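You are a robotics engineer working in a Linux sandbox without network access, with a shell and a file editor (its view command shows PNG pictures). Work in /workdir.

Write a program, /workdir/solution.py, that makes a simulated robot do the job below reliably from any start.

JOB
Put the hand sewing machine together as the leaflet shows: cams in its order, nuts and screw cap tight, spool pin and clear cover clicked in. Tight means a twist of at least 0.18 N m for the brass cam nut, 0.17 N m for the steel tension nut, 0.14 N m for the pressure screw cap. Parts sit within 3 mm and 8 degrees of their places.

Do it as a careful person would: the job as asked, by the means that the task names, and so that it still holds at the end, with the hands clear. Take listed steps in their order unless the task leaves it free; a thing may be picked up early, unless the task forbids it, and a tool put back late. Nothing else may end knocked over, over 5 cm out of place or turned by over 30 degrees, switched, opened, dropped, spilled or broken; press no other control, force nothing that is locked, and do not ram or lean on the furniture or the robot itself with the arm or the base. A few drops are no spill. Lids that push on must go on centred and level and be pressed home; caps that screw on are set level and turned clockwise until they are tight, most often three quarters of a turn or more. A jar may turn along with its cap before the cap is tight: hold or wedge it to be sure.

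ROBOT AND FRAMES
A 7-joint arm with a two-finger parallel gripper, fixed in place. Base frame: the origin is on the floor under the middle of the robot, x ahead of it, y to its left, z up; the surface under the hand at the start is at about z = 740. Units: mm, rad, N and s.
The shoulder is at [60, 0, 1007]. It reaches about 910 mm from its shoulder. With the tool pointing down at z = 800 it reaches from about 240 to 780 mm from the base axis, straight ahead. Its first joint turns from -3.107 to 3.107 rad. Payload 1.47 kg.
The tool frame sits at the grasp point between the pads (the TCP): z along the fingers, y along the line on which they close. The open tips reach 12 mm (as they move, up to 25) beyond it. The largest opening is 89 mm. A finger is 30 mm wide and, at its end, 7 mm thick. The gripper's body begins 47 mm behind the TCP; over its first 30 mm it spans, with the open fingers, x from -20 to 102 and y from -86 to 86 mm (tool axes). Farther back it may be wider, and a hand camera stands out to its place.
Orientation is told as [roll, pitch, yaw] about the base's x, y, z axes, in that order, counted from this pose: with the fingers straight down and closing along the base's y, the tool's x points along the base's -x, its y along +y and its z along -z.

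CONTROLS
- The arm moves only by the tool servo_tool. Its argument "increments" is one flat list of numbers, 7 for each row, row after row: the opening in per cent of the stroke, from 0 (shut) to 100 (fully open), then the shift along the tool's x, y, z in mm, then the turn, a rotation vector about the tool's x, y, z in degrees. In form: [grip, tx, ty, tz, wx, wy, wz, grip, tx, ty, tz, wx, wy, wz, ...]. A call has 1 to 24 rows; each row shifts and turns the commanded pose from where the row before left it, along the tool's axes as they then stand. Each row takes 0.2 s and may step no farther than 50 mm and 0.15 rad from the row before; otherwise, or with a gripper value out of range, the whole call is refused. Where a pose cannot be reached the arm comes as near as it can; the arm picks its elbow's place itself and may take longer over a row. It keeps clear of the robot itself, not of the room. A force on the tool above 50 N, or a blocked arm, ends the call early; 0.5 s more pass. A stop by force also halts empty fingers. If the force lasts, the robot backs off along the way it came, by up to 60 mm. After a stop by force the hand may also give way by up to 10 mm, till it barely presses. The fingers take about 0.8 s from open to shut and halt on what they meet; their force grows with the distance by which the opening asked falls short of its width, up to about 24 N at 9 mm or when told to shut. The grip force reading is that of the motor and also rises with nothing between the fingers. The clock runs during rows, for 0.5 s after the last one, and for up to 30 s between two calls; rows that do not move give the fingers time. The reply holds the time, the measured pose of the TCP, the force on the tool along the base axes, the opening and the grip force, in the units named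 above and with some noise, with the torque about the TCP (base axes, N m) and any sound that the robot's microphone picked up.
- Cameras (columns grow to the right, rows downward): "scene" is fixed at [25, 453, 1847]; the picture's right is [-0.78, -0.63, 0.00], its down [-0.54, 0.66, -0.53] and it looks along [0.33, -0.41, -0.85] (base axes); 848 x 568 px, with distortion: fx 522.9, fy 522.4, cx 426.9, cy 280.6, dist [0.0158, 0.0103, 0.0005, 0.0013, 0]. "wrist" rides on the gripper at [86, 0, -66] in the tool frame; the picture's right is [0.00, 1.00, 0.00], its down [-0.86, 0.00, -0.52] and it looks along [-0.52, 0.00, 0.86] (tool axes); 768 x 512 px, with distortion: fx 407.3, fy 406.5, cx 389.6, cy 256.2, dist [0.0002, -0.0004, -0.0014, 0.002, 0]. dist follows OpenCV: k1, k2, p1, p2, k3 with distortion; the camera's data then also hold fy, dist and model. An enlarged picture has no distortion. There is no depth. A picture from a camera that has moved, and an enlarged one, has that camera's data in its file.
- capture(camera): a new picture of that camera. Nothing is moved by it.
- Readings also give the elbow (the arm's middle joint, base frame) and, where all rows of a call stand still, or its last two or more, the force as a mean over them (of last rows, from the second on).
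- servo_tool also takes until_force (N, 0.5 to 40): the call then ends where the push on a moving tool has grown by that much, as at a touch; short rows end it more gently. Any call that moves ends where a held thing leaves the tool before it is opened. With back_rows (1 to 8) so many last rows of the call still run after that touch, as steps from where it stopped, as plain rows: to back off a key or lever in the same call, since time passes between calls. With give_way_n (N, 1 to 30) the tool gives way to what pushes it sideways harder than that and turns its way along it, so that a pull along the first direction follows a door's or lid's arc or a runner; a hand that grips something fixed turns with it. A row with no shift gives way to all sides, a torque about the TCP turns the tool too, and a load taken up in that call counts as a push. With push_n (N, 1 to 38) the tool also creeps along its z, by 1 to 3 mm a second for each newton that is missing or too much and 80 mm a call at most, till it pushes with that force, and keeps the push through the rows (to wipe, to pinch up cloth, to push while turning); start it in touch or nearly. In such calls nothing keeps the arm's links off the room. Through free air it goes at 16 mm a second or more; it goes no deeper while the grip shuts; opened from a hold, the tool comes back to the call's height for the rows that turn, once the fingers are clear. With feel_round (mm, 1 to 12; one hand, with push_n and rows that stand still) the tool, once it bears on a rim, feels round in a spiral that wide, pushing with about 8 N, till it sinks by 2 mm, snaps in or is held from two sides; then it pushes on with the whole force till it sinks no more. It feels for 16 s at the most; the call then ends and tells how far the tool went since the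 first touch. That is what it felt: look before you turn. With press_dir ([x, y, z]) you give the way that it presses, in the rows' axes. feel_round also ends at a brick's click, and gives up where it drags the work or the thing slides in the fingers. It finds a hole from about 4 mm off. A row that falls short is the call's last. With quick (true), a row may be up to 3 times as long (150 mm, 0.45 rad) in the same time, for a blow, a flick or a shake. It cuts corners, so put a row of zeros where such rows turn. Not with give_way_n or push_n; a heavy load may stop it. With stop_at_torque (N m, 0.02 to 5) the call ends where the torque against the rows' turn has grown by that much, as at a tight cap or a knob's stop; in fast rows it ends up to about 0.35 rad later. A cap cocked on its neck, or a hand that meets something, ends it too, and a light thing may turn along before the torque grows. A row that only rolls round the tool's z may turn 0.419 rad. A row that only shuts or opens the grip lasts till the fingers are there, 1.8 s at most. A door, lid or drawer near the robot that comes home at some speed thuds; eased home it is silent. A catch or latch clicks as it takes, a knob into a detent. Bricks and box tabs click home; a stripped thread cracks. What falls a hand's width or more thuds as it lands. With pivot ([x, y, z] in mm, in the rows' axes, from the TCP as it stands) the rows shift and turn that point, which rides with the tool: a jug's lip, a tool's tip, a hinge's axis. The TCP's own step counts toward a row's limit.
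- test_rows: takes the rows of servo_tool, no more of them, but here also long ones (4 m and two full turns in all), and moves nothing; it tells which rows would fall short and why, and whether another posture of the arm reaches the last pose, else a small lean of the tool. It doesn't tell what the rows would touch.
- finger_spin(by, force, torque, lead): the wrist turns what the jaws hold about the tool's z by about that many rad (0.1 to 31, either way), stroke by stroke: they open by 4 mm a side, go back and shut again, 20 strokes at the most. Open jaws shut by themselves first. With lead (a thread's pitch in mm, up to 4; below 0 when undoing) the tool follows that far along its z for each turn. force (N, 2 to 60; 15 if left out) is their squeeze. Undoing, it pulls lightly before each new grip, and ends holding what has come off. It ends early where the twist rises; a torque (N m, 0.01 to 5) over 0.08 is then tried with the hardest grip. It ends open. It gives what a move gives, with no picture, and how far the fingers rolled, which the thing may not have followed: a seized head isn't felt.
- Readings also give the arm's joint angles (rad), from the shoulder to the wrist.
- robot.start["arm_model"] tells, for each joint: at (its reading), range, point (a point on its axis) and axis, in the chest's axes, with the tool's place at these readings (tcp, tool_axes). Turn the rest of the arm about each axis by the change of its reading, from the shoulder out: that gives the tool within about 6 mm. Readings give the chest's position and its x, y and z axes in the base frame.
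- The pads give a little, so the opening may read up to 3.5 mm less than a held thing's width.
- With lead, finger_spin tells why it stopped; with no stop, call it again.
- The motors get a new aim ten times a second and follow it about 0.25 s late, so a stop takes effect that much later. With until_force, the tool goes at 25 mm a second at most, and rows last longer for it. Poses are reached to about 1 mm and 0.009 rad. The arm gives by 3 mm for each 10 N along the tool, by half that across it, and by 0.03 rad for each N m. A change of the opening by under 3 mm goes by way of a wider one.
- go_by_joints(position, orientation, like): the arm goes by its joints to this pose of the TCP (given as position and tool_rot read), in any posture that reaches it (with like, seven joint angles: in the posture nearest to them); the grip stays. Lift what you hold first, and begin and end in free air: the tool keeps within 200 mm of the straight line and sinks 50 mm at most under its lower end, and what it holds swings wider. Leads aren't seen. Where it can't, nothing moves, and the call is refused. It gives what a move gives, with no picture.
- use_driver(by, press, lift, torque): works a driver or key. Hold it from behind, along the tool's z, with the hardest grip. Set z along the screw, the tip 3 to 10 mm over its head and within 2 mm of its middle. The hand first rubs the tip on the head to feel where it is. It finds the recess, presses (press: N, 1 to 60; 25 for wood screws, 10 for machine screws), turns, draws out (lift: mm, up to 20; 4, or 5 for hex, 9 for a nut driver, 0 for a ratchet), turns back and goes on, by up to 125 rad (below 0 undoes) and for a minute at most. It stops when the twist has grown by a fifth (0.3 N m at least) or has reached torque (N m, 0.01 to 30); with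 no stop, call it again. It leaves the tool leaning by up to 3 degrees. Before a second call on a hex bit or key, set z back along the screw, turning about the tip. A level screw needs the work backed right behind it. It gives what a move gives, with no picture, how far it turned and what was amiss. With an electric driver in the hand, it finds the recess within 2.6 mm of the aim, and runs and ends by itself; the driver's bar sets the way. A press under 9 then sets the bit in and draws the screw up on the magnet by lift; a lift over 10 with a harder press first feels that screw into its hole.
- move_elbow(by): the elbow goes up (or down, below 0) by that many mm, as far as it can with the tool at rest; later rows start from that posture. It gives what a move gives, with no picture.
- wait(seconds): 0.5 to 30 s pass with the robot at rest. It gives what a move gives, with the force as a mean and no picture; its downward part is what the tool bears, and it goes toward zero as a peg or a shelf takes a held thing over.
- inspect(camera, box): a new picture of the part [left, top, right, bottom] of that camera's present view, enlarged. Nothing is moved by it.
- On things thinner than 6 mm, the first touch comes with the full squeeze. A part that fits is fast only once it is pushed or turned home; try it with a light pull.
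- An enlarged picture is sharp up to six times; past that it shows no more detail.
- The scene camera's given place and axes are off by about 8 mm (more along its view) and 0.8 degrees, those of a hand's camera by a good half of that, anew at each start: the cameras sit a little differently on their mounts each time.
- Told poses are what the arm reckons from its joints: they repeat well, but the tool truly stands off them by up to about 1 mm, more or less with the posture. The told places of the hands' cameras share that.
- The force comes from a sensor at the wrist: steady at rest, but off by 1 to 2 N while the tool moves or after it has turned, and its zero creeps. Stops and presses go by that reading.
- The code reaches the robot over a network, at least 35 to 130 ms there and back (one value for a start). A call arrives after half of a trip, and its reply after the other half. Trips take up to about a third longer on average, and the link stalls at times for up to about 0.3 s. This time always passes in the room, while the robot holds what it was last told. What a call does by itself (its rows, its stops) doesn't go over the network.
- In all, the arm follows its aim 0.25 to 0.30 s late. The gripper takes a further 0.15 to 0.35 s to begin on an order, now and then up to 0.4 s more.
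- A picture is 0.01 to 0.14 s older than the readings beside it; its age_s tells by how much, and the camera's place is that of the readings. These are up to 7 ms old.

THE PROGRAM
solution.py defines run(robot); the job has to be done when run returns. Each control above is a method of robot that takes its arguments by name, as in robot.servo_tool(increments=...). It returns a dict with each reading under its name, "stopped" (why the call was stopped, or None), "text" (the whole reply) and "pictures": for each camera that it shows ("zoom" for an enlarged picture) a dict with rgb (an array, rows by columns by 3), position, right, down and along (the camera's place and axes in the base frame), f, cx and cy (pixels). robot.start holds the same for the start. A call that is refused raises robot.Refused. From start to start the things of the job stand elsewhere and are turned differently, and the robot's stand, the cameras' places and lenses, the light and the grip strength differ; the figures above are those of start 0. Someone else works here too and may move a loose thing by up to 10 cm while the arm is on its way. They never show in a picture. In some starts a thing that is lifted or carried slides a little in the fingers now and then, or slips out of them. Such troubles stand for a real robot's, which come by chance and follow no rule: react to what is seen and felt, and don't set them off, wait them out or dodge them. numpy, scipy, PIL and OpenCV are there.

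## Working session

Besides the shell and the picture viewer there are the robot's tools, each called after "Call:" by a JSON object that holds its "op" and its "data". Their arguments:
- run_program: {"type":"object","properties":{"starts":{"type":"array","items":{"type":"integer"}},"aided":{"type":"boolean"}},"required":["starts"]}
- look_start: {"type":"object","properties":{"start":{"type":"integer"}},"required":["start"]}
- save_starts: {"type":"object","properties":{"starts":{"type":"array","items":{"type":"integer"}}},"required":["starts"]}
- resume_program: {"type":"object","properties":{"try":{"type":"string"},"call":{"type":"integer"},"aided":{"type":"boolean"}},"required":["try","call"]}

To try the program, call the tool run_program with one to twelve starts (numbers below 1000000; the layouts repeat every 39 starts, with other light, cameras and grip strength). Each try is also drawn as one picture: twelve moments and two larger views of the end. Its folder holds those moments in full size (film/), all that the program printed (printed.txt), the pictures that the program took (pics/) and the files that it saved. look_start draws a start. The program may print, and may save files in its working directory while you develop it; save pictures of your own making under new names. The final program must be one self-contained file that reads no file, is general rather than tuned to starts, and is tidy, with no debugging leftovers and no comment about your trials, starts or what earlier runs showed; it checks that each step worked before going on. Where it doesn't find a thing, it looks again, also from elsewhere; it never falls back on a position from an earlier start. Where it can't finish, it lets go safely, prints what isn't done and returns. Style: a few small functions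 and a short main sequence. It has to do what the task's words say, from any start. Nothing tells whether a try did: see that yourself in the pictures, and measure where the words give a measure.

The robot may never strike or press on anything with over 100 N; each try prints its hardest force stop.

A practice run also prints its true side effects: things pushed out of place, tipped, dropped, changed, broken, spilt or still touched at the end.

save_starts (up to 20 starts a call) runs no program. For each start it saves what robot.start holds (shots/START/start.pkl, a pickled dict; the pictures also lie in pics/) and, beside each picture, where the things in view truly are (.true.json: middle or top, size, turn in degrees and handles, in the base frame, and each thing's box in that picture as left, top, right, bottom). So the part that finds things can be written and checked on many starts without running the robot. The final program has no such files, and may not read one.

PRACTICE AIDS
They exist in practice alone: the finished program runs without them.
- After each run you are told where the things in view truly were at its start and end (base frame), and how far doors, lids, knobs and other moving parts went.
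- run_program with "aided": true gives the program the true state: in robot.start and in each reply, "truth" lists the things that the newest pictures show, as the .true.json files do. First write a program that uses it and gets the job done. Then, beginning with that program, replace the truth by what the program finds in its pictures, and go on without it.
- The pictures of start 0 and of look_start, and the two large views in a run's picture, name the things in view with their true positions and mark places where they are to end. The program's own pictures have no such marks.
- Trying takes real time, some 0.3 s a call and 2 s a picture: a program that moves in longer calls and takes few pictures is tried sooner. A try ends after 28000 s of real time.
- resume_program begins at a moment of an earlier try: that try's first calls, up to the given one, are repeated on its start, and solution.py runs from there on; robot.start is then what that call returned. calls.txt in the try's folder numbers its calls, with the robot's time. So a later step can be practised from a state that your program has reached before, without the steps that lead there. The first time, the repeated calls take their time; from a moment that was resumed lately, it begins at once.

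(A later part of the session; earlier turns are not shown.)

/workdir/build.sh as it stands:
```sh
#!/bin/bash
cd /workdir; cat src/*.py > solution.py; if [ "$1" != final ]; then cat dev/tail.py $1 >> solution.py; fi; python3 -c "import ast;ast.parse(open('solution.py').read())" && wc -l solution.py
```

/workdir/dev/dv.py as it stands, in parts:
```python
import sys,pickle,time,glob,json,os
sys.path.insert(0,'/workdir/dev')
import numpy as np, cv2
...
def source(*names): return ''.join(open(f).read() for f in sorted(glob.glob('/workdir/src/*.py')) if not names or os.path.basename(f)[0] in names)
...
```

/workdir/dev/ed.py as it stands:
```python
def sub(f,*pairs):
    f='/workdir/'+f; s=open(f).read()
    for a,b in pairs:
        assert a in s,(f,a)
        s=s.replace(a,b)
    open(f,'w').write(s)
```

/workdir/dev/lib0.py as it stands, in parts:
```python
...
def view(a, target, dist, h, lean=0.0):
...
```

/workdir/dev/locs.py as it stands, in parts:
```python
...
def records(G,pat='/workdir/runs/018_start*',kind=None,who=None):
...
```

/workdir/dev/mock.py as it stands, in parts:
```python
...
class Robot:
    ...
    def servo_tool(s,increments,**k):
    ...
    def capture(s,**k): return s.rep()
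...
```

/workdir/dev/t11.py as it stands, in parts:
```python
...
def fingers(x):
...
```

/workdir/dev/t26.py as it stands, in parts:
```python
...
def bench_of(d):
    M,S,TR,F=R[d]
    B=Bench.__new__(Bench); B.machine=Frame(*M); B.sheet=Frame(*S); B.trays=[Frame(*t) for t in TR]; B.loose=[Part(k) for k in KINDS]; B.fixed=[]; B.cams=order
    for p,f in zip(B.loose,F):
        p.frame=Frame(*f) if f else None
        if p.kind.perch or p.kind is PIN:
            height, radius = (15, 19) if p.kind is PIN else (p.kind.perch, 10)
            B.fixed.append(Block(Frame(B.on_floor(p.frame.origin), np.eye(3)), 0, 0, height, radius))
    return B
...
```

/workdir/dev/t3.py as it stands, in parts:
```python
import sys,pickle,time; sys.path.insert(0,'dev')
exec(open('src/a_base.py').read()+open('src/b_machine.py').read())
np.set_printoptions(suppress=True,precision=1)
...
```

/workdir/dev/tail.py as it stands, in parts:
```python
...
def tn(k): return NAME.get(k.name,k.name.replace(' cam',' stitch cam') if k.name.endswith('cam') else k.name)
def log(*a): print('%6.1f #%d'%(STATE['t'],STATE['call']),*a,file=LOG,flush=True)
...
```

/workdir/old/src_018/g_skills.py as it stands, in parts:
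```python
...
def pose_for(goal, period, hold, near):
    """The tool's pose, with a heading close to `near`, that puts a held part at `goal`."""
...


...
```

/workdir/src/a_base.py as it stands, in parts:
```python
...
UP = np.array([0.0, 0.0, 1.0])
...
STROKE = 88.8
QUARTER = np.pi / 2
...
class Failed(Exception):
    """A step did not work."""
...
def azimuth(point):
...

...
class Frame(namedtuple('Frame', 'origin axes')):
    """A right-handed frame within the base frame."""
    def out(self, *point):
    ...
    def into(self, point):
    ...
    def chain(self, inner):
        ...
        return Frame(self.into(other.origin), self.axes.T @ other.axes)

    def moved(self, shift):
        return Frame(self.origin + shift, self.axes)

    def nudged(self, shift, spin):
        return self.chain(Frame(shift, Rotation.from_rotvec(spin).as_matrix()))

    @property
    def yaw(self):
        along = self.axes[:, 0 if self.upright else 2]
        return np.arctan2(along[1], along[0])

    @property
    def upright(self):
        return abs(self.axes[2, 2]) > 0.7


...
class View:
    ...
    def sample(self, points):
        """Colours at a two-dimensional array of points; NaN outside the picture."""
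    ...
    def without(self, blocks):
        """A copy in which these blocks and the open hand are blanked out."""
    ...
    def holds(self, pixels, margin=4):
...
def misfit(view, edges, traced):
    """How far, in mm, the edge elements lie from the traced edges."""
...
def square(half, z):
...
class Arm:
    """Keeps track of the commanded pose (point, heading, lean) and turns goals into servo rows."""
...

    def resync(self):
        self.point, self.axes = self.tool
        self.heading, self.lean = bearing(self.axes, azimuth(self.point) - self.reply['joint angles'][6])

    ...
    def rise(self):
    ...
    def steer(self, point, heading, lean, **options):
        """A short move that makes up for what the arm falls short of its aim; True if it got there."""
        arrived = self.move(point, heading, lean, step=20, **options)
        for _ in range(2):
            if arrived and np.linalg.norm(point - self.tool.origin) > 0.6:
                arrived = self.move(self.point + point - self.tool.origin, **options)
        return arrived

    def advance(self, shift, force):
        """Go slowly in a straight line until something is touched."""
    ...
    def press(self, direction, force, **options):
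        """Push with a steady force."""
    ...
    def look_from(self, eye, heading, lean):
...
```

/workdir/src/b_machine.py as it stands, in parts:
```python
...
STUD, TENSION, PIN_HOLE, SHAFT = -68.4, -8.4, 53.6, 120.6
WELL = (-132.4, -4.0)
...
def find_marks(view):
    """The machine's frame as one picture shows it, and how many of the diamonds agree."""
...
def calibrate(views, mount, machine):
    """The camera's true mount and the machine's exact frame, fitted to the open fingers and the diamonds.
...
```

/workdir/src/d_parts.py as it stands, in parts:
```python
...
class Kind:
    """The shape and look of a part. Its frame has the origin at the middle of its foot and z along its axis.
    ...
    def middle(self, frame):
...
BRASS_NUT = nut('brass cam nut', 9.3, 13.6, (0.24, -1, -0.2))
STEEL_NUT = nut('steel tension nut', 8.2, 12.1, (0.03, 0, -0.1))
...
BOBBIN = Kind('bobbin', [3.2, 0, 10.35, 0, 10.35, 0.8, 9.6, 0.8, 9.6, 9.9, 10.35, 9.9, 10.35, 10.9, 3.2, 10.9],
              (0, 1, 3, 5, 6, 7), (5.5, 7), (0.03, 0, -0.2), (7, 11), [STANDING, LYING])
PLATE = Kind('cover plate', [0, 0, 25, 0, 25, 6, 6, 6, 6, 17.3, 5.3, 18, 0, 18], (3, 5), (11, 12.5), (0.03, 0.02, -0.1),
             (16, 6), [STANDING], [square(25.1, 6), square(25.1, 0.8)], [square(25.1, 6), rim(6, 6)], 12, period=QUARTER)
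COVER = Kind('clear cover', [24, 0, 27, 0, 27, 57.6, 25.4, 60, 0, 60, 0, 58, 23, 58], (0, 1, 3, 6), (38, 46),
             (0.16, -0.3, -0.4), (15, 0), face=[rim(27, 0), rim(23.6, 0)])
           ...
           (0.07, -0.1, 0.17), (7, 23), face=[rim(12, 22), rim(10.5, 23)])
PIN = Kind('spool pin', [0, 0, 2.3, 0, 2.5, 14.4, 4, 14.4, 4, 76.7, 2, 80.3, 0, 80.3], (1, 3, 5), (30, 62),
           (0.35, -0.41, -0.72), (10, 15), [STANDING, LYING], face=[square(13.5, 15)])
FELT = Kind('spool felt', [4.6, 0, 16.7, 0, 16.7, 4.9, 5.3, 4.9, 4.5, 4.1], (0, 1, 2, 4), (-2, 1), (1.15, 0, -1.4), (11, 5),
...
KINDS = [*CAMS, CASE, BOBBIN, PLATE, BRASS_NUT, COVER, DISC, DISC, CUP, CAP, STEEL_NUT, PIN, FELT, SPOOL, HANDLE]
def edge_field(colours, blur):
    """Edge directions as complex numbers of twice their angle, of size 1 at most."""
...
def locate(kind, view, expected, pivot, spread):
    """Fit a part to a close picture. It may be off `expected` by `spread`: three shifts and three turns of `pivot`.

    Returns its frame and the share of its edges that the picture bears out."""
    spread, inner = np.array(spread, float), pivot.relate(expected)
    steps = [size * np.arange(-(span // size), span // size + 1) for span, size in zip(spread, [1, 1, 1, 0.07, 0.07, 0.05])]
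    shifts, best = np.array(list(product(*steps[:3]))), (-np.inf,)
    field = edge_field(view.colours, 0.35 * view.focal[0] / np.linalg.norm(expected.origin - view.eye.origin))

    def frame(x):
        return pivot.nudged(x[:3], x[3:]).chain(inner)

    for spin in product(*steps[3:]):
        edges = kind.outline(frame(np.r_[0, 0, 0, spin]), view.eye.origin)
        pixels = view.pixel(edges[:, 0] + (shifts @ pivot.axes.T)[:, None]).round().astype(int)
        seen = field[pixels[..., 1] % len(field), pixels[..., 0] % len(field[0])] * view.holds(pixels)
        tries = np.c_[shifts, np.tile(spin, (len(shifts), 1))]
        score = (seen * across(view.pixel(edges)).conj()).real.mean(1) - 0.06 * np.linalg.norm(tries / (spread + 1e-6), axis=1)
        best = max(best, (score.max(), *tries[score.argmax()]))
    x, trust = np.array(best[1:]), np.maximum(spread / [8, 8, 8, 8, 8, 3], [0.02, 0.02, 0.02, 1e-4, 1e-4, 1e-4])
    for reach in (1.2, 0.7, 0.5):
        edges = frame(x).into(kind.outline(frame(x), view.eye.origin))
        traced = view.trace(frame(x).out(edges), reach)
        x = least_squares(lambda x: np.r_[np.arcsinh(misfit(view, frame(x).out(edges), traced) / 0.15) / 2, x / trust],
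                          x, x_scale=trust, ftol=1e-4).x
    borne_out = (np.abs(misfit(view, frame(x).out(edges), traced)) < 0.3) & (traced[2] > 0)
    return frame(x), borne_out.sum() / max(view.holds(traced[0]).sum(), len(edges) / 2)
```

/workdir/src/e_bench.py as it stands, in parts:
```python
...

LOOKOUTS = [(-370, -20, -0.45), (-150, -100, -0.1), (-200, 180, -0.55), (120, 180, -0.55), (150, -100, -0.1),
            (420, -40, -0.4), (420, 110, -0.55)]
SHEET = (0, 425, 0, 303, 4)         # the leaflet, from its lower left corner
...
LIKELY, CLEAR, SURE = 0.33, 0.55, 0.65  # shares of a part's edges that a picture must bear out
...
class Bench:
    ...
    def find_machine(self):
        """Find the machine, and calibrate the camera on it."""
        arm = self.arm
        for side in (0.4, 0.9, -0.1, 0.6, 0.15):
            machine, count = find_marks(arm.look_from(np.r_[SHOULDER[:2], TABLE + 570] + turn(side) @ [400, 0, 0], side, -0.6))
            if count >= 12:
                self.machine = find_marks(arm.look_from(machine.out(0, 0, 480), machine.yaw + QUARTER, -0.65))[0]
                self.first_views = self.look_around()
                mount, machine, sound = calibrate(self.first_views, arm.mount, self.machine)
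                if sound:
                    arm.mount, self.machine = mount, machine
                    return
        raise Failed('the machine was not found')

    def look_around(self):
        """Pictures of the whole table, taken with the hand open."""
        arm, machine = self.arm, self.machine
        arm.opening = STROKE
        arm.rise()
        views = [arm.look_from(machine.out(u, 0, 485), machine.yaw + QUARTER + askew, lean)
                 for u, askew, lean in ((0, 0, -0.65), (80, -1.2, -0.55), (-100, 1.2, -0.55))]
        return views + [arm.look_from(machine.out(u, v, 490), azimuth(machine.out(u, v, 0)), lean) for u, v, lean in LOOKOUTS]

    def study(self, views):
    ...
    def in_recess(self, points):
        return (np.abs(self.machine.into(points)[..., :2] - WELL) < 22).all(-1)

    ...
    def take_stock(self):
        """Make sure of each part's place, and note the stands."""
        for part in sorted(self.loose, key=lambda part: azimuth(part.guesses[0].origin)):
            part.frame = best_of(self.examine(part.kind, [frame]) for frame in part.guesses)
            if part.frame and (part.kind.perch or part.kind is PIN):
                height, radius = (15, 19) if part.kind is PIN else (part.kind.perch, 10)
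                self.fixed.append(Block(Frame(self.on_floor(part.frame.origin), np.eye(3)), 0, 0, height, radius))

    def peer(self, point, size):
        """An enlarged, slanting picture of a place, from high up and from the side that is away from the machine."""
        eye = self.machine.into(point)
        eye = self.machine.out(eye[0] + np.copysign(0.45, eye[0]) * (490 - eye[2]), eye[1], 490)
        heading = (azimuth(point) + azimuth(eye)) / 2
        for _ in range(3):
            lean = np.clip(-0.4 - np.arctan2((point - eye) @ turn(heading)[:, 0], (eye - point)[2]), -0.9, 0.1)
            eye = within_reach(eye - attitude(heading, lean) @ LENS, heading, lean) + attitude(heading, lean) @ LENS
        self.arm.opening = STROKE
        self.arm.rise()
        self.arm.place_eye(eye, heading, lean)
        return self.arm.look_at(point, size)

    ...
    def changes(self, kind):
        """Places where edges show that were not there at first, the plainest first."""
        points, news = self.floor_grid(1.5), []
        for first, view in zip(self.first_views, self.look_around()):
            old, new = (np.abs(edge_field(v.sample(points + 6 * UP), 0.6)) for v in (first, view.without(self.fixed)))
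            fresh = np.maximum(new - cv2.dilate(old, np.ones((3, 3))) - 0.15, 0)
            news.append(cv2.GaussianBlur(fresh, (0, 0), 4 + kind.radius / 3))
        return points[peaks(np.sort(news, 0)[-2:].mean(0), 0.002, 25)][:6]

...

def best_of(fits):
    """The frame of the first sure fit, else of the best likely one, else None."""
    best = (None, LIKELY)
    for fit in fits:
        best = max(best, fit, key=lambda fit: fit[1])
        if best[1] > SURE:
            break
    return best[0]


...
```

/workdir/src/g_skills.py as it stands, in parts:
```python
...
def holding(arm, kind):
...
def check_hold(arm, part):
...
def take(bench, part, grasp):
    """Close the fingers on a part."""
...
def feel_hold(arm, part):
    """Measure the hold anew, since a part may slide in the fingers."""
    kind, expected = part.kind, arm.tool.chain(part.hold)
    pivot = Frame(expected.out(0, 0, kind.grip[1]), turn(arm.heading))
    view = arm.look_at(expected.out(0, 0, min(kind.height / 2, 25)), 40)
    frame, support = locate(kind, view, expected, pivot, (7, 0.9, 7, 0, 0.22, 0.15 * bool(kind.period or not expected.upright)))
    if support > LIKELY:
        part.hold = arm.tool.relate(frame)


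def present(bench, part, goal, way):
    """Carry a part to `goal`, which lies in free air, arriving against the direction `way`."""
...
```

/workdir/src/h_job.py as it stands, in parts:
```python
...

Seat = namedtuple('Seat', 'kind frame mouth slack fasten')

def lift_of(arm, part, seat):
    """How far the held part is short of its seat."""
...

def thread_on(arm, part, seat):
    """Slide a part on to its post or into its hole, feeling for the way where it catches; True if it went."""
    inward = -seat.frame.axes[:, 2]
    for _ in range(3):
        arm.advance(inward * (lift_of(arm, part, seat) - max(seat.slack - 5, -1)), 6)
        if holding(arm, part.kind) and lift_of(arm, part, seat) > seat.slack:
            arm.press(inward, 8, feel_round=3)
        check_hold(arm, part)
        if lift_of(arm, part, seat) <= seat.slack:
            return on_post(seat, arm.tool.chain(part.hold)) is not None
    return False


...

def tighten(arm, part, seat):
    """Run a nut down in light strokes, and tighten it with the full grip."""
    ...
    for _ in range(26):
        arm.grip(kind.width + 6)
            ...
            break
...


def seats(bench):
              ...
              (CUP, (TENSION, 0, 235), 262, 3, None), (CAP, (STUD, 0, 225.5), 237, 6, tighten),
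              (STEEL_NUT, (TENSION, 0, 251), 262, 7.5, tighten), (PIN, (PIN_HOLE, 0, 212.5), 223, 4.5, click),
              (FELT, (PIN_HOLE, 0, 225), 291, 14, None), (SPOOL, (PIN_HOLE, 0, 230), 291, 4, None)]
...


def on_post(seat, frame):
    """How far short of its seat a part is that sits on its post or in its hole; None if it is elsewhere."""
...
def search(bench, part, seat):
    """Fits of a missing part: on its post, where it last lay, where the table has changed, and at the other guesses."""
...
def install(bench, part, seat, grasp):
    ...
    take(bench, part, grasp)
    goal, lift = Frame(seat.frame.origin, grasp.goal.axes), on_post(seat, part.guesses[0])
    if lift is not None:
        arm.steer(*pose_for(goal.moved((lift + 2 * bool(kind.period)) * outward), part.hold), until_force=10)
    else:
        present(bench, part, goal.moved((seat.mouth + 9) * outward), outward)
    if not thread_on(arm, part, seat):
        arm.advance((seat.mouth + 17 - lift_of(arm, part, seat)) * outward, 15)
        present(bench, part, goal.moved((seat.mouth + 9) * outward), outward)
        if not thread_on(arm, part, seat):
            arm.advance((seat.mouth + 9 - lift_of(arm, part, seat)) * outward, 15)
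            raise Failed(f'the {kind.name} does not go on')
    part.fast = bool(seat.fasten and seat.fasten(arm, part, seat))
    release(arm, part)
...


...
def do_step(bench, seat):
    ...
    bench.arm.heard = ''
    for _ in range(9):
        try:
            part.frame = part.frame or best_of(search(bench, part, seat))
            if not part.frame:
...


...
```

View /workdir/v/a.jpg

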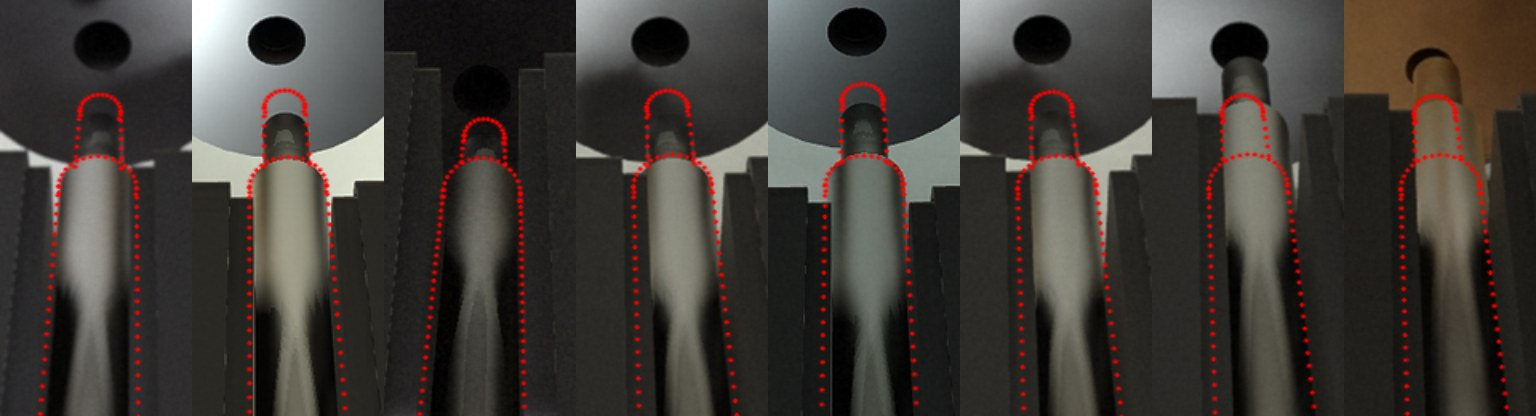

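```bash
cd /workdir; cat > /tmp/e3.py <<'E'
import sys; sys.path.insert(0,'/workdir/dev')
from ed import sub
sub('src/d_parts.py',
('''PIN = Kind('spool pin', [0, 0, 2.3, 0, 2.5, 14.4, 4, 14.4, 4, 76.7, 2, 80.3, 0, 80.3], (1, 3, 5), (30, 62),
           (0.35, -0.41, -0.72), (10, 15), [STANDING, LYING], face=[square(13.5, 15)])''',
'''PIN = Kind('spool pin', [0, 0, 2.4, 0, 2.5, 11, 4, 11, 4, 73.5, 2, 77, 0, 77], (1, 3, 5), (27, 59),
           (0.35, -0.41, -0.72), (10, 11.5), [STANDING, LYING], face=[square(13.5, 11.5)], perch=3.5)'''),
('''    Returns its frame and the share of its edges that the picture bears out."""''','''    Returns its frame and the share of its edges that the picture bears out, with all directions counting alike."""'''),
('''    borne_out = (np.abs(misfit(view, frame(x).out(edges), traced)) < 0.3) & (traced[2] > 0)
    return frame(x), borne_out.sum() / max(view.holds(traced[0]).sum(), len(edges) / 2)''',
'''    borne_out, shown = (np.abs(misfit(view, frame(x).out(edges), traced)) < 0.3) & (traced[2] > 0), view.holds(traced[0])
    found, due = (abs(np.linalg.det(normals.T @ normals)) for normals in (traced[1][borne_out], traced[1][shown]))
    return frame(x), np.sqrt(found / (due + 1)) * min(2 * shown.mean(), 1)'''))
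sub('src/a_base.py',("np.linalg.norm(point - self.tool.origin) > 0.6","np.linalg.norm(point - self.tool.origin) > 0.9"),
('''    def resync(self):''','''    @property
    def snapped(self):
        """Whether something was heard to snap in, and not to pop out since."""
        return self.heard.rfind('snap') > self.heard.rfind('pop')

    def resync(self):'''))
sub('src/e_bench.py',
('''                self.machine = find_marks(arm.look_from(machine.out(0, 0, 480), machine.yaw + QUARTER, -0.65))[0]
                self.first_views = self.look_around()
                mount, machine, sound = calibrate(self.first_views, arm.mount, self.machine)
''','''                machine = find_marks(arm.look_from(machine.out(0, 0, 480), machine.yaw + QUARTER, -0.65))[0]
                self.lookouts = [(machine.out(u, 0, 485), machine.yaw + QUARTER + askew, lean) for u, askew, lean in OVERHEAD]
                self.lookouts += [(machine.out(u, v, 490), azimuth(machine.out(u, v, 0)), lean) for u, v, lean in ROUNDABOUT]
                self.first_views = self.look_around()
                mount, machine, sound = calibrate(self.first_views, arm.mount, machine)
'''),
('''        arm, machine = self.arm, self.machine
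        arm.opening = STROKE
        arm.rise()
        views = [arm.look_from(machine.out(u, 0, 485), machine.yaw + QUARTER + askew, lean)
                 for u, askew, lean in ((0, 0, -0.65), (80, -1.2, -0.55), (-100, 1.2, -0.55))]
        return views + [arm.look_from(machine.out(u, v, 490), azimuth(machine.out(u, v, 0)), lean) for u, v, lean in LOOKOUTS]
''','''        self.arm.opening = STROKE
        self.arm.rise()
        return [self.arm.look_from(*lookout) for lookout in self.lookouts]
'''),
('''LOOKOUTS = [(-370, -20, -0.45), (-150, -100, -0.1), (-200, 180, -0.55), (120, 180, -0.55), (150, -100, -0.1),
            (420, -40, -0.4), (420, 110, -0.55)]''','''OVERHEAD = [(0, 0, -0.65), (80, -1.2, -0.55), (-100, 1.2, -0.55)]  # views of the machine: x, turn and lean
ROUNDABOUT = [(-370, -20, -0.45), (-150, -100, -0.1), (-200, 180, -0.55), (120, 180, -0.55), (150, -100, -0.1),
              (420, -40, -0.4), (420, 110, -0.55)]                 # views of the table: x, y and lean'''),
('''            if part.frame and (part.kind.perch or part.kind is PIN):''','''            if part.frame and part.kind.perch:'''),
('''            old, new = (np.abs(edge_field(v.sample(points + 6 * UP), 0.6)) for v in (first, view.without(self.fixed)))
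''','''            before, after = (v.sample(points + 6 * UP) for v in (first, view.without(self.fixed)))
            old, new = np.abs(edge_field(before, 0.6)), np.abs(edge_field(after + 0 * cv2.blur(before, (5, 5)), 0.6))
'''),
('''        return (np.abs(self.machine.into(points)[..., :2] - WELL) < 22).all(-1)''',
'''        open_still = any(part.kind is PLATE for part in self.loose)
        return (np.abs(self.machine.into(points)[..., :2] - WELL) < 22).all(-1) & open_still'''),
('''def best_of(fits):''','''def best_of(fits, enough=SURE):'''),("        if best[1] > SURE:","        if best[1] > enough:"),
)
sub('src/e_bench.py',("after + 0 * cv2.blur(before, (5, 5))","after + 0 * cv2.GaussianBlur(before, (5, 5), 0)"))
sub('src/g_skills.py',
('''    frame, support = locate(kind, view, expected, pivot, (7, 0.9, 7, 0, 0.22, 0.15 * bool(kind.period or not expected.upright)))
''','''    slide = 5 + 0.3 * (kind.height if expected.upright else kind.width)
    frame, support = locate(kind, view, expected, pivot, (4, 0.9, slide, 0, 0.22, 0.15 * bool(kind.period or not expected.upright)))
'''))
s=open('/workdir/src/h_job.py').read()
a=s.index('def thread_on'); b=s.index('def tighten')
s=s[:a]+'''def thread_on(arm, part, seat, feel):
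    """Slide a part on to its post or into its hole, feeling that far round where it catches; True if it went."""
    inward, lift = -seat.frame.axes[:, 2], np.inf
    while lift_of(arm, part, seat) < lift - 2:
        arm.advance(inward * (lift_of(arm, part, seat) - max(seat.slack - 5, -1)), 6)
        lift = lift_of(arm, part, seat)
        if holding(arm, part.kind) and lift > seat.slack and not arm.snapped:
            arm.press(inward, 8, feel_round=feel)
        check_hold(arm, part)
        if lift_of(arm, part, seat) <= seat.slack or arm.snapped:
            return arm.snapped or np.hypot(*seat.frame.into(arm.tool.out(part.hold.origin))[:2]) < 2 + feel
    return False


def click(arm, part, seat):
    """Press a part home till it is heard to snap in."""
    for force in (18, 28):
        if not arm.snapped:
            arm.press(-UP, force)
    return arm.snapped


'''+s[b:]
a=s.index('    goal, lift = Frame(seat.frame.origin'); b=s.index('    part.fast = bool(')
s=s[:a]+'''    goal, lift = Frame(seat.frame.origin, grasp.goal.axes), on_post(seat, part.guesses[0])
    for feel in (3, 4, 6):
        if lift is None or feel > 3:
            present(bench, part, goal.moved((seat.mouth + 9) * outward), outward)
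        else:
            arm.steer(*pose_for(goal.moved((lift + 2 * bool(kind.period)) * outward), part.hold), until_force=10)
        if thread_on(arm, part, seat, feel):
            break
        arm.advance((seat.mouth + 17 - lift_of(arm, part, seat)) * outward, 15)
    else:
        raise Failed(f'the {kind.name} does not go on')
'''+s[b:]
open('/workdir/src/h_job.py','w').write(s)
sub('src/h_job.py',("(PIN, (PIN_HOLE, 0, 212.5), 223, 4.5, click)","(PIN, (PIN_HOLE, 0, 214), 225, 4.5, click)"),
("best_of(search(bench, part, seat))","best_of(search(bench, part, seat), SURE + 0.1 * len(part.shunned))"))
sub('dev/t26.py',("if p.kind.perch or p.kind is PIN:","if p.kind.perch:"))
E
python3 /tmp/e3.py; ./build.sh; grep -h -o "heard: [a-z, ]*" runs/02*/log.txt | sort | uniq -c
cat > dev/t47.py <<'E'
from locs import *
exec(source()); G=globals(); K={k.name:k for k in KINDS}
for r in records(G,'/workdir/runs/02[245]_start*',None,['feel_hold']):
    kind=K[r['kind']]; v=r['view']; e=r['expected']
    if kind is PIN: e=e.nudged([0,0,3.5],np.zeros(3))
    slide = 5 + 0.3 * (kind.height if e.upright else kind.width)
    f,s=locate(kind,v,e,r['pivot'],(4, 0.9, slide, 0, 0.22, 0.15 * bool(kind.period or not e.upright)))
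    d=(f.origin-e.origin)@r['pivot'].axes; rv=np.degrees(Rotation.from_matrix(f.axes@e.axes.T).as_rotvec()@r['pivot'].axes)
    err=min([np.array(t['centre'])-kind.middle(f) for t in r['truth']],key=np.linalg.norm,default=None)
    if kind is PIN or np.linalg.norm(f.origin-r['found'].origin)>0.8: print(r['dir'][-11:],r['n'],kind.name,d,rv,'%.2f (%.2f)'%(s,r['sup']),err if err is None else err@r['pivot'].axes)
E
OMP_NUM_THREADS=1 python3 dev/t47.py
```

```text
1400 solution.py
      2 heard: pop
     12 heard: snap
      3 heard: snap 
      2 heard: thud
      2 heard: thud 
      1 heard: thud, thud
/022_start0 73 spool pin [-13.38   0.37 -15.67] [ 0.   12.69 -0.  ] 0.58 (0.34) None
022_start20 66 spool pin [-1.88 -0.15 -1.7 ] [ 0.    1.51 -0.  ] 0.73 (0.69) None
/022_start3 30 blue cam [-0.67 -0.01  0.91] [-0.   -0.88  0.11] 0.90 (0.90) [-0.44 -0.32 -0.96]
/024_start1 159 spool pin [ -8.89   0.01 -15.38] [-0.    8.64  0.  ] 0.60 (0.62) None
/024_start8 118 spool pin [-13.27   0.26 -14.44] [-0.   12.53  0.  ] 0.54 (0.49) None
/025_start1 53 clear cover [  2.72   0.2  -17.49] [ 0.   -3.09  0.  ] 0.54 (0.21) [ 0.73  0.28 -0.47]
/025_start1 54 clear cover [ -1.18  -0.08 -14.43] [-0.    1.33  0.  ] 0.70 (0.30) [0.17 0.12 0.54]
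/025_start1 55 clear cover [  1.96   0.14 -11.24] [ 0.   -2.36  0.  ] 0.47 (0.31) [ 0.44  0.22 -1.24]
025_start10 70 spool pin [-1.57 -0.16 -2.03] [-0.    1.18  0.  ] 0.63 (0.45) None
/025_start8 78 spool pin [-13.38   0.25 -15.36] [-0.   12.76  0.  ] 0.54 (0.46) None
/025_start8 79 spool pin [ -1.11   0.03 -12.09] [-0.    1.09  0.  ] 0.55 (0.48) None
/025_start8 80 spool pin [2.02 0.03 0.66] [-0.   -1.94 -0.  ] 0.53 (0.59) None
```

```bash
cd /workdir; cat > /tmp/e4.py <<'E'
import sys; sys.path.insert(0,'/workdir/dev')
from ed import sub
sub('src/g_skills.py',
('''    """Measure the hold anew, since a part may slide in the fingers."""
    kind, expected = part.kind, arm.tool.chain(part.hold)
''','''    """Measure the hold anew, since a part may slide in the fingers. Too little shows of the pin for that."""
    kind, expected = part.kind, arm.tool.chain(part.hold)
    if kind is PIN:
        return
'''))
E
python3 /tmp/e4.py; cat > dev/drop.py <<'E'

# ---- practice harness: let go of each part once, somewhere along its way
import random
DROP=dict(armed=False,done=set(),missing=[]); RATE=1.0
_route2=route
def route(bench,part,start,end):
    poses=_route2(bench,part,start,end)
    if id(part) not in DROP['done'] and poses is not None:
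        DROP['done'].add(id(part)); DROP['armed']=random.random()<RATE
    return poses
_servo=Arm.servo
def servo(self,rows,**o):
    if not DROP['armed']: return _servo(self,rows,**o)
    DROP['armed']=False; k=random.randint(1,max(len(rows)-2,1)); g=self.opening/STROKE*100; wide=min((self.width+14)/STROKE*100,100)
    rows=[[g if i<k else wide,*r] for i,r in enumerate(rows)][:k+5]; log('DROP at row',k,'of',len(rows))
    for i in range(0,len(rows),24): self.take(self.robot.servo_tool(increments=[float(v) for r in rows[i:i+24] for v in r]))
    self.opening=wide*STROKE/100; self.reply['stopped']='dropped'; return True
Arm.servo=servo
_step=do_step
def do_step(bench,seat):
    post=round(bench.machine.into(seat.frame.origin)[0]); part=next(p for p in bench.loose if p.kind is seat.kind)
    gone=[k for p,k in DROP['missing'] if p==post]
    if gone:
        if seat.kind in(BRASS_NUT,STEEL_NUT,BOBBIN) or PIN in gone or BRASS_NUT in gone and False: DROP['missing'].append((post,None)); log('SKIP',seat.kind.name); return True
        if seat.kind not in(COVER,PLATE):
            d=sum(k.height for k in gone if k); seat=seat._replace(frame=seat.frame.moved(-d*UP),mouth=seat.mouth+d,slack=seat.slack)
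    t=STATE['t']; ok=_step(bench,seat); log('RESULT',seat.kind.name,ok,'%.0f s'%(STATE['t']-t))
    if not ok: DROP['missing'].append((post,seat.kind)); bench.loose.remove(part)
    return True
_ls=search
def search(bench,part,seat):
    for t in bench.arm.robot.capture(camera='scene').get('truth',[]):
        if t['name'].startswith(tn(part.kind)): log('TRUE',t['name'],bench.machine.into(t['centre']),'tilt',t.get('tilt'))
    return _ls(bench,part,seat)
E
sed -i 's/for _ in range(9):/for _ in range(ATTEMPTS):/' src/h_job.py; sed -i "s/^Seat = namedtuple('Seat', 'kind frame mouth slack fasten')/&\nATTEMPTS = 9                        # at each step/" src/h_job.py; echo "ATTEMPTS=5" >> dev/drop.py; ./build.sh dev/drop.py
```

```text
1438 solution.py
```

Call:
{"op": "run_program", "data": {"starts": [2,5,13,24], "aided": true}}

```text
start 2: the program ran to its end; ended at 4542 s after 2764 calls; force stops 0; side effects: sm cam blue on the floor; picture: runs/026_start2/film.png
truly, at the start (base frame, mm): bobbin case middle [-3.0, 629.0, 747.0], turned 46.0 degrees; orange bobbin middle [65.0, 556.0, 755.0], turned 116.0 degrees; bobbin cover plate middle [436.0, 592.0, 749.0], turned -74.0 degrees; blue stitch cam middle [113.0, 354.0, 744.0], turned -157.0 degrees; yellow stitch cam middle [213.0, 682.0, 753.0], turned -45.0 degrees; red stitch cam middle [156.0, 488.0, 753.0], turned 98.0 degrees; white stitch cam middle [168.0, 637.0, 753.0], turned -45.0 degrees; green stitch cam middle [292.0, 234.0, 744.0], turned -133.0 degrees; tension disc middle [513.0, 20.0, 758.0], turned -45.0 degrees; tension disc middle [558.0, 66.0, 758.0], turned -45.0 degrees; spring cup middle [79.0, 641.0, 748.0], turned 93.0 degrees; red spool felt middle [603.0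, 111.0, 758.0], turned -45.0 degrees; teal thread spool middle [709.0, 172.0, 777.0], turned -77.0 degrees; wooden crank handle middle [572.0, -39.0, 761.0], turned 57.0 degrees; brass cam nut middle [611.0, 338.0, 747.0], turned 52.0 degrees; clear cam cover middle [663.0, 51.0, 779.0], turned -45.0 degrees
truly, at the end (base frame, mm): orange bobbin middle [183.0, 514.0, 755.0], turned 179.0 degrees; bobbin cover plate middle [294.0, 457.0, 803.0], turned -135.0 degrees; blue stitch cam middle [442.0, -466.0, 4.0], turned -55.0 degrees; yellow stitch cam middle [475.0, 282.0, 969.0], turned -46.0 degrees; red stitch cam middle [475.0, 281.0, 977.0], turned 134.0 degrees; white stitch cam middle [475.0, 281.0, 985.0], turned -134.0 degrees; green stitch cam middle [475.0, 281.0, 993.0], turned -135.0 degrees; tension disc middle [384.0, 373.0, 967.0], turned 152.0 degrees; spring cup middle [385.0, 372.0, 978.0], turned -133.0 degrees; red spool felt middle [603.0, 111.0, 758.0], turned -45.0 degrees; wooden crank handle middle [506.0, 168.0, 879.0], turned -135.0 degrees; brass cam nut middle [611.0, 338.0, 747.0], turned 52.0 degrees; clear cam cover middle [475.0, 281.0, 996.0], turned -55.0 degrees; steel tension nut middle [814.0, 116.0, 747.0], turned 91.0 degrees; pressure screw cap middle [685.0, 548.0, 752.0], turned -157.0 degrees; spool pin middle [714.0, 254.0, 744.0], turned -132.0 degrees
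trying again: the bobbin case is not in the fingers
trying again: the bobbin is not in the fingers
trying again: the bobbin is not in the fingers
trying again: the bobbin is not in the fingers
trying again: the bobbin cannot be grasped
trying again: the bobbin is not in the fingers
trying again: the cover plate is not in the fingers
trying again: the blue cam is not in the fingers
trying again: the blue cam was not found
trying again: the blue cam was not found
trying again: the blue cam was not found
trying again: the blue cam was not found
trying again: the yellow cam is not in the fingers
trying again: the way to the red cam is blocked
trying again: the way to the red cam is blocked
trying again: the red cam is not in the fingers
trying again: the white cam is not in the fingers
trying again: the green cam is not in the fingers
trying again: the clear cover is not in the fingers
trying again: the clear cover is not in the fingers
trying again: the tension disc is not in the fingers
trying again: the tension disc is not in the fingers
trying again: the tension disc cannot be grasped
trying again: the tension disc cannot be grasped
trying again: the tension disc cannot be grasped
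trying again: the tension disc is not in the fingers
trying again: the spring cup is not in the fingers
trying again: the spring cup cannot be grasped
trying again: the screw cap is not where it was seen
trying again: the screw cap cannot be grasped
trying again: the screw cap cannot be grasped
trying again: the screw cap cannot be grasped
trying again: the screw cap cannot be grasped
trying again: the spool pin is not in the fingers
trying again: the spool pin cannot be grasped
trying again: the spool pin is not in the fingers
trying again: the spool pin cannot be grasped
trying again: the spool pin cannot be grasped
trying again: the crank handle is not in the fingers
the machine is put together

start 5: the program ran to its end; ended at 4169 s after 2713 calls; force stops 0; side effects: sm cam blue on the floor; sm cam yellow on the floor; picture: runs/026_start5/film.png
truly, at the start (base frame, mm): bobbin case middle [264.0, 395.0, 747.0], turned 27.0 degrees; orange bobbin middle [276.0, 323.0, 746.0], turned 17.0 degrees; bobbin cover plate middle [526.0, 362.0, 758.0], turned -78.0 degrees; blue stitch cam middle [382.0, 343.0, 753.0], turned 53.0 degrees; yellow stitch cam middle [387.0, 434.0, 753.0], turned -174.0 degrees; red stitch cam middle [310.0, 499.0, 744.0], turned -170.0 degrees; white stitch cam middle [627.0, 214.0, 744.0], turned -14.0 degrees; green stitch cam middle [281.0, 262.0, 744.0], turned -111.0 degrees; tension disc middle [327.0, -248.0, 758.0], turned -90.0 degrees; tension disc middle [391.0, -248.0, 758.0], turned -90.0 degrees; spring cup middle [447.0, 350.0, 757.0], turned 107.0 degrees; red spool felt middle [455.0, -248.0, 758.0], turned -90.0 degrees; teal thread spool middle [539.0, -307.0, 777.0], turned 173.0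 degrees; wooden crank handle middle [327.0, -332.0, 761.0], turned 90.0 degrees; brass cam nut middle [303.0, 67.0, 747.0], turned 148.0 degrees; clear cam cover middle [455.0, -332.0, 779.0], turned -90.0 degrees
truly, at the end (base frame, mm): bobbin case middle [377.0, 297.0, 766.0], turned 0.0 degrees; orange bobbin middle [276.0, 323.0, 746.0], turned 17.0 degrees; bobbin cover plate middle [481.0, 215.0, 803.0], turned -90.0 degrees; red stitch cam middle [485.0, -37.0, 969.0], turned -180.0 degrees; white stitch cam middle [485.0, -37.0, 977.0], turned -179.0 degrees; green stitch cam middle [485.0, -37.0, 985.0], turned -180.0 degrees; tension disc middle [428.0, -27.0, 802.0], turned 69.0 degrees; tension disc middle [485.0, 92.0, 967.0], turned -26.0 degrees; spring cup middle [485.0, 92.0, 978.0], turned 82.0 degrees; red spool felt middle [455.0, -248.0, 758.0], turned -90.0 degrees; teal thread spool middle [539.0, -307.0, 777.0], turned 173.0 degrees; wooden crank handle middle [428.0, -210.0, 763.0], turned 169.0 degrees; brass cam nut middle [302.0, 66.0, 747.0], turned 148.0 degrees; clear cam cover middle [485.0, -37.0, 996.0], turned -58.0 degrees; steel tension nut middle [598.0, -265.0, 756.0], turned -73.0 degrees; pressure screw cap middle [485.0, 152.0, 977.0], turned -97.0 degrees
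trying again: the bobbin case is not in the fingers
trying again: the bobbin case is not in the fingers
trying again: the bobbin case is not where it was seen
trying again: the bobbin case is not where it was seen
trying again: the bobbin case is not where it was seen
trying again: the cover plate is not in the fingers
trying again: the way to the blue cam is blocked
trying again: the blue cam is not in the fingers
trying again: the blue cam is not in the fingers
trying again: the blue cam cannot be grasped
trying again: the blue cam is not where it was seen
trying again: the yellow cam is not in the fingers
trying again: the yellow cam was not found
trying again: the yellow cam was not found
trying again: the yellow cam was not found
trying again: the yellow cam was not found
trying again: the red cam is not in the fingers
trying again: the white cam is not in the fingers
trying again: the green cam is not in the fingers
trying again: the clear cover is not in the fingers
trying again: the tension disc is not in the fingers
trying again: the tension disc is not in the fingers
trying again: the tension disc was not found
trying again: the tension disc cannot be grasped
trying again: the tension disc was not found
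trying again: the tension disc was not found
trying again: the spring cup is not in the fingers
trying again: the screw cap is not in the fingers
trying again: the spool pin is not in the fingers
trying again: the spool pin is not in the fingers
trying again: the spool pin is not where it was seen
trying again: the spool pin cannot be grasped
trying again: the spool pin is not where it was seen
trying again: the crank handle is not in the fingers
trying again: the crank handle cannot be grasped
trying again: the crank handle cannot be grasped
trying again: the crank handle cannot be grasped
trying again: the crank handle cannot be grasped
the machine is put together

start 13: the program ran to its end; ended at 4763 s after 2975 calls; force stops 0; side effects: sm disc0 on the floor; sm cam red is still touched; picture: runs/026_start13/film.png
truly, at the start (base frame, mm): bobbin case middle [270.0, 343.0, 747.0], turned 150.0 degrees; orange bobbin middle [629.0, 207.0, 746.0], turned 123.0 degrees; bobbin cover plate middle [332.0, 445.0, 758.0], turned 180.0 degrees; blue stitch cam middle [457.0, 502.0, 744.0], turned 46.0 degrees; yellow stitch cam middle [583.0, 432.0, 753.0], turned -90.0 degrees; red stitch cam middle [280.0, 519.0, 744.0], turned 144.0 degrees; white stitch cam middle [704.0, 214.0, 744.0], turned 9.0 degrees; green stitch cam middle [427.0, 429.0, 753.0], turned -127.0 degrees; tension disc middle [327.0, -248.0, 758.0], turned -90.0 degrees; tension disc middle [391.0, -248.0, 758.0], turned -90.0 degrees; spring cup middle [497.0, 401.0, 757.0], turned 90.0 degrees; red spool felt middle [455.0, -248.0, 758.0], turned -90.0 degrees; teal thread spool middle [569.0, -440.0, 768.0], turned -105.0 degrees; wooden crank handle middle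 [327.0, -332.0, 761.0], turned 24.0 degrees; brass cam nut middle [277.0, -278.0, 747.0], turned -54.0 degrees; clear cam cover middle [455.0, -332.0, 779.0], turned -90.0 degrees
truly, at the end (base frame, mm): bobbin case middle [412.0, 282.0, 755.0], turned -149.0 degrees; orange bobbin middle [629.0, 207.0, 746.0], turned 123.0 degrees; bobbin cover plate middle [481.0, 216.0, 803.0], turned 180.0 degrees; blue stitch cam middle [485.0, -37.0, 969.0], turned 0.0 degrees; yellow stitch cam middle [485.0, -37.0, 977.0], turned -90.0 degrees; red stitch cam middle [116.0, -9.0, 144.0], turned 63.0 degrees; white stitch cam middle [485.0, -37.0, 985.0], turned 0.0 degrees; green stitch cam middle [485.0, -37.0, 993.0], turned 180.0 degrees; spring cup middle [741.0, 208.0, 751.0], turned -157.0 degrees; red spool felt middle [463.0, -247.0, 758.0], turned -82.0 degrees; teal thread spool middle [484.0, 91.0, 998.0], turned 14.0 degrees; wooden crank handle middle [433.0, -233.0, 760.0], turned 177.0 degrees; brass cam nut middle [277.0, -278.0, 747.0], turned -54.0 degrees; clear cam cover middle [485.0, -37.0, 996.0], turned -63.0 degrees; steel tension nut middle [603.0, -229.0, 756.0], turned -56.0 degrees; pressure screw cap middle [485.0, 152.0, 977.0], turned -119.0 degrees
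trying again: the bobbin case is not in the fingers
trying again: the bobbin case cannot be grasped
trying again: the bobbin case is not where it was seen
trying again: the bobbin case is not where it was seen
trying again: the bobbin case is not where it was seen
trying again: the cover plate is not in the fingers
trying again: the blue cam is not in the fingers
trying again: the yellow cam is not in the fingers
trying again: the yellow cam does not go on
trying again: the red cam is not in the fingers
trying again: the red cam was not found
trying again: the red cam was not found
trying again: the red cam was not found
trying again: the red cam was not found
trying again: the white cam is not in the fingers
trying again: the green cam is not in the fingers
trying again: the clear cover is not in the fingers
trying again: the tension disc is not in the fingers
trying again: the tension disc is not in the fingers
trying again: the tension disc was not found
trying again: the tension disc was not found
trying again: the tension disc was not found
trying again: the spring cup is not in the fingers
trying again: the spring cup cannot be grasped
trying again: the spring cup cannot be grasped
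trying again: the spring cup cannot be grasped
trying again: the spring cup cannot be grasped
trying again: the screw cap is not in the fingers
trying again: the spool pin is not in the fingers
trying again: the spool pin is not where it was seen
trying again: the spool pin is not where it was seen
trying again: the spool pin is not where it was seen
trying again: the spool pin is not where it was seen
trying again: the crank handle is not in the fingers
trying again: the crank handle cannot be grasped
trying again: the crank handle cannot be grasped
trying again: the crank handle cannot be grasped
trying again: the crank handle cannot be grasped
the machine is put together

start 24: the program ran to its end; ended at 6803 s after 3975 calls; force stops 2, the hardest at 50 N; side effects: sm disc0 on the floor; sm disc1 on the floor; picture: runs/026_start24/film.png
truly, at the start (base frame, mm): bobbin case middle [268.0, 343.0, 756.0], turned 169.0 degrees; orange bobbin middle [450.0, 385.0, 755.0], turned -14.0 degrees; bobbin cover plate middle [469.0, 298.0, 758.0], turned -90.0 degrees; blue stitch cam middle [399.0, 283.0, 753.0], turned 32.0 degrees; yellow stitch cam middle [533.0, 382.0, 753.0], turned -90.0 degrees; red stitch cam middle [281.0, 477.0, 744.0], turned 135.0 degrees; white stitch cam middle [695.0, 133.0, 744.0], turned -75.0 degrees; green stitch cam middle [388.0, 383.0, 753.0], turned 149.0 degrees; tension disc middle [277.0, -298.0, 758.0], turned -90.0 degrees; tension disc middle [341.0, -298.0, 758.0], turned -90.0 degrees; spring cup middle [375.0, 479.0, 748.0], turned -136.0 degrees; red spool felt middle [405.0, -298.0, 758.0], turned -90.0 degrees; teal thread spool middle [490.0, -476.0, 768.0], turned -108.0 degrees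; wooden crank handle middle [277.0, -382.0, 761.0], turned 89.0 degrees; clear cam cover middle [405.0, -382.0, 779.0], turned -90.0 degrees; pressure screw cap middle [290.0, 290.0, 761.0], turned -151.0 degrees
truly, at the end (base frame, mm): bobbin case middle [357.0, 234.0, 747.0], turned -165.0 degrees; orange bobbin middle [450.0, 385.0, 755.0], turned -14.0 degrees; bobbin cover plate middle [431.0, 169.0, 806.0], turned -90.0 degrees; blue stitch cam middle [431.0, -45.0, 969.0], turned -73.0 degrees; yellow stitch cam middle [673.0, 50.0, 744.0], turned 174.0 degrees; red stitch cam middle [435.0, -87.0, 969.0], turned 0.0 degrees; white stitch cam middle [639.0, 74.0, 748.0], turned -99.0 degrees; green stitch cam middle [383.0, -34.0, 804.0], turned 103.0 degrees; tension disc middle [-201.0, -375.0, 2.0], turned -92.0 degrees; spring cup middle [435.0, 42.0, 973.0], turned -121.0 degrees; red spool felt middle [405.0, -298.0, 758.0], turned -90.0 degrees; teal thread spool middle [490.0, -476.0, 768.0], turned -108.0 degrees; wooden crank handle middle [377.0, -188.0, 879.0], turned 0.0 degrees; clear cam cover middle [435.0, -121.0, 1010.0], turned -50.0 degrees; pressure screw cap middle [435.0, 102.0, 977.0], turned 93.0 degrees; spool pin middle [591.0, -26.0, 744.0], turned -8.0 degrees
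en
trying again: the bobbin case is not where it was seen
trying again: the bobbin case is not where it was seen
trying again: the cover plate is not in the fingers
trying again: the blue cam is not in the fingers
trying again: the blue cam is not where it was seen
trying again: the blue cam is not where it was seen
trying again: the blue cam is not in the fingers
trying again: the way to the blue cam is blocked
trying again: the yellow cam is not in the fingers
trying again: the yellow cam is not in the fingers
trying again: the yellow cam does not go on
trying again: the yellow cam does not go on
trying again: the yellow cam does not go on
trying again: the red cam is not in the fingers
trying again: the red cam does not go on
trying again: the red cam is not in the fingers
trying again: the red cam was not found
trying again: the red cam was not found
trying again: the white cam is not in the fingers
trying again: the way to the white cam is blocked
trying again: the way to the white cam is blocked
trying again: the white cam does not go on
trying again: the white cam does not go on
trying again: the green cam is not in the fingers
trying again: the green cam was not found
trying again: the green cam was not found
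trying again: the green cam was not found
trying again: the green cam was not found
trying again: the clear cover is not in the fingers
trying again: the clear cover was not found
trying again: the clear cover was not found
trying again: the clear cover was not found
trying again: the clear cover was not found
trying again: the tension disc is not in the fingers
trying again: the tension disc was not found
trying again: the tension disc was not found
trying again: the tension disc was not found
trying again: the tension disc was not found
trying again: the tension disc is not in the fingers
trying again: the tension disc was not found
trying again: the tension disc cannot be grasped
trying again: the tension disc was not found
trying again: the tension disc was not found
trying again: the spring cup is not in the fingers
trying again: the spring cup is not in the fingers
trying again: the screw cap is not in the fingers
trying again: the spool pin is not in the fingers
trying again: the spool pin cannot be grasped
trying again: the spool pin cannot be grasped
trying again: the spool pin is not where it was seen
trying again: the spool pin is not where it was seen
trying again: the crank handle is not in the fingers
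the machine is put together
```

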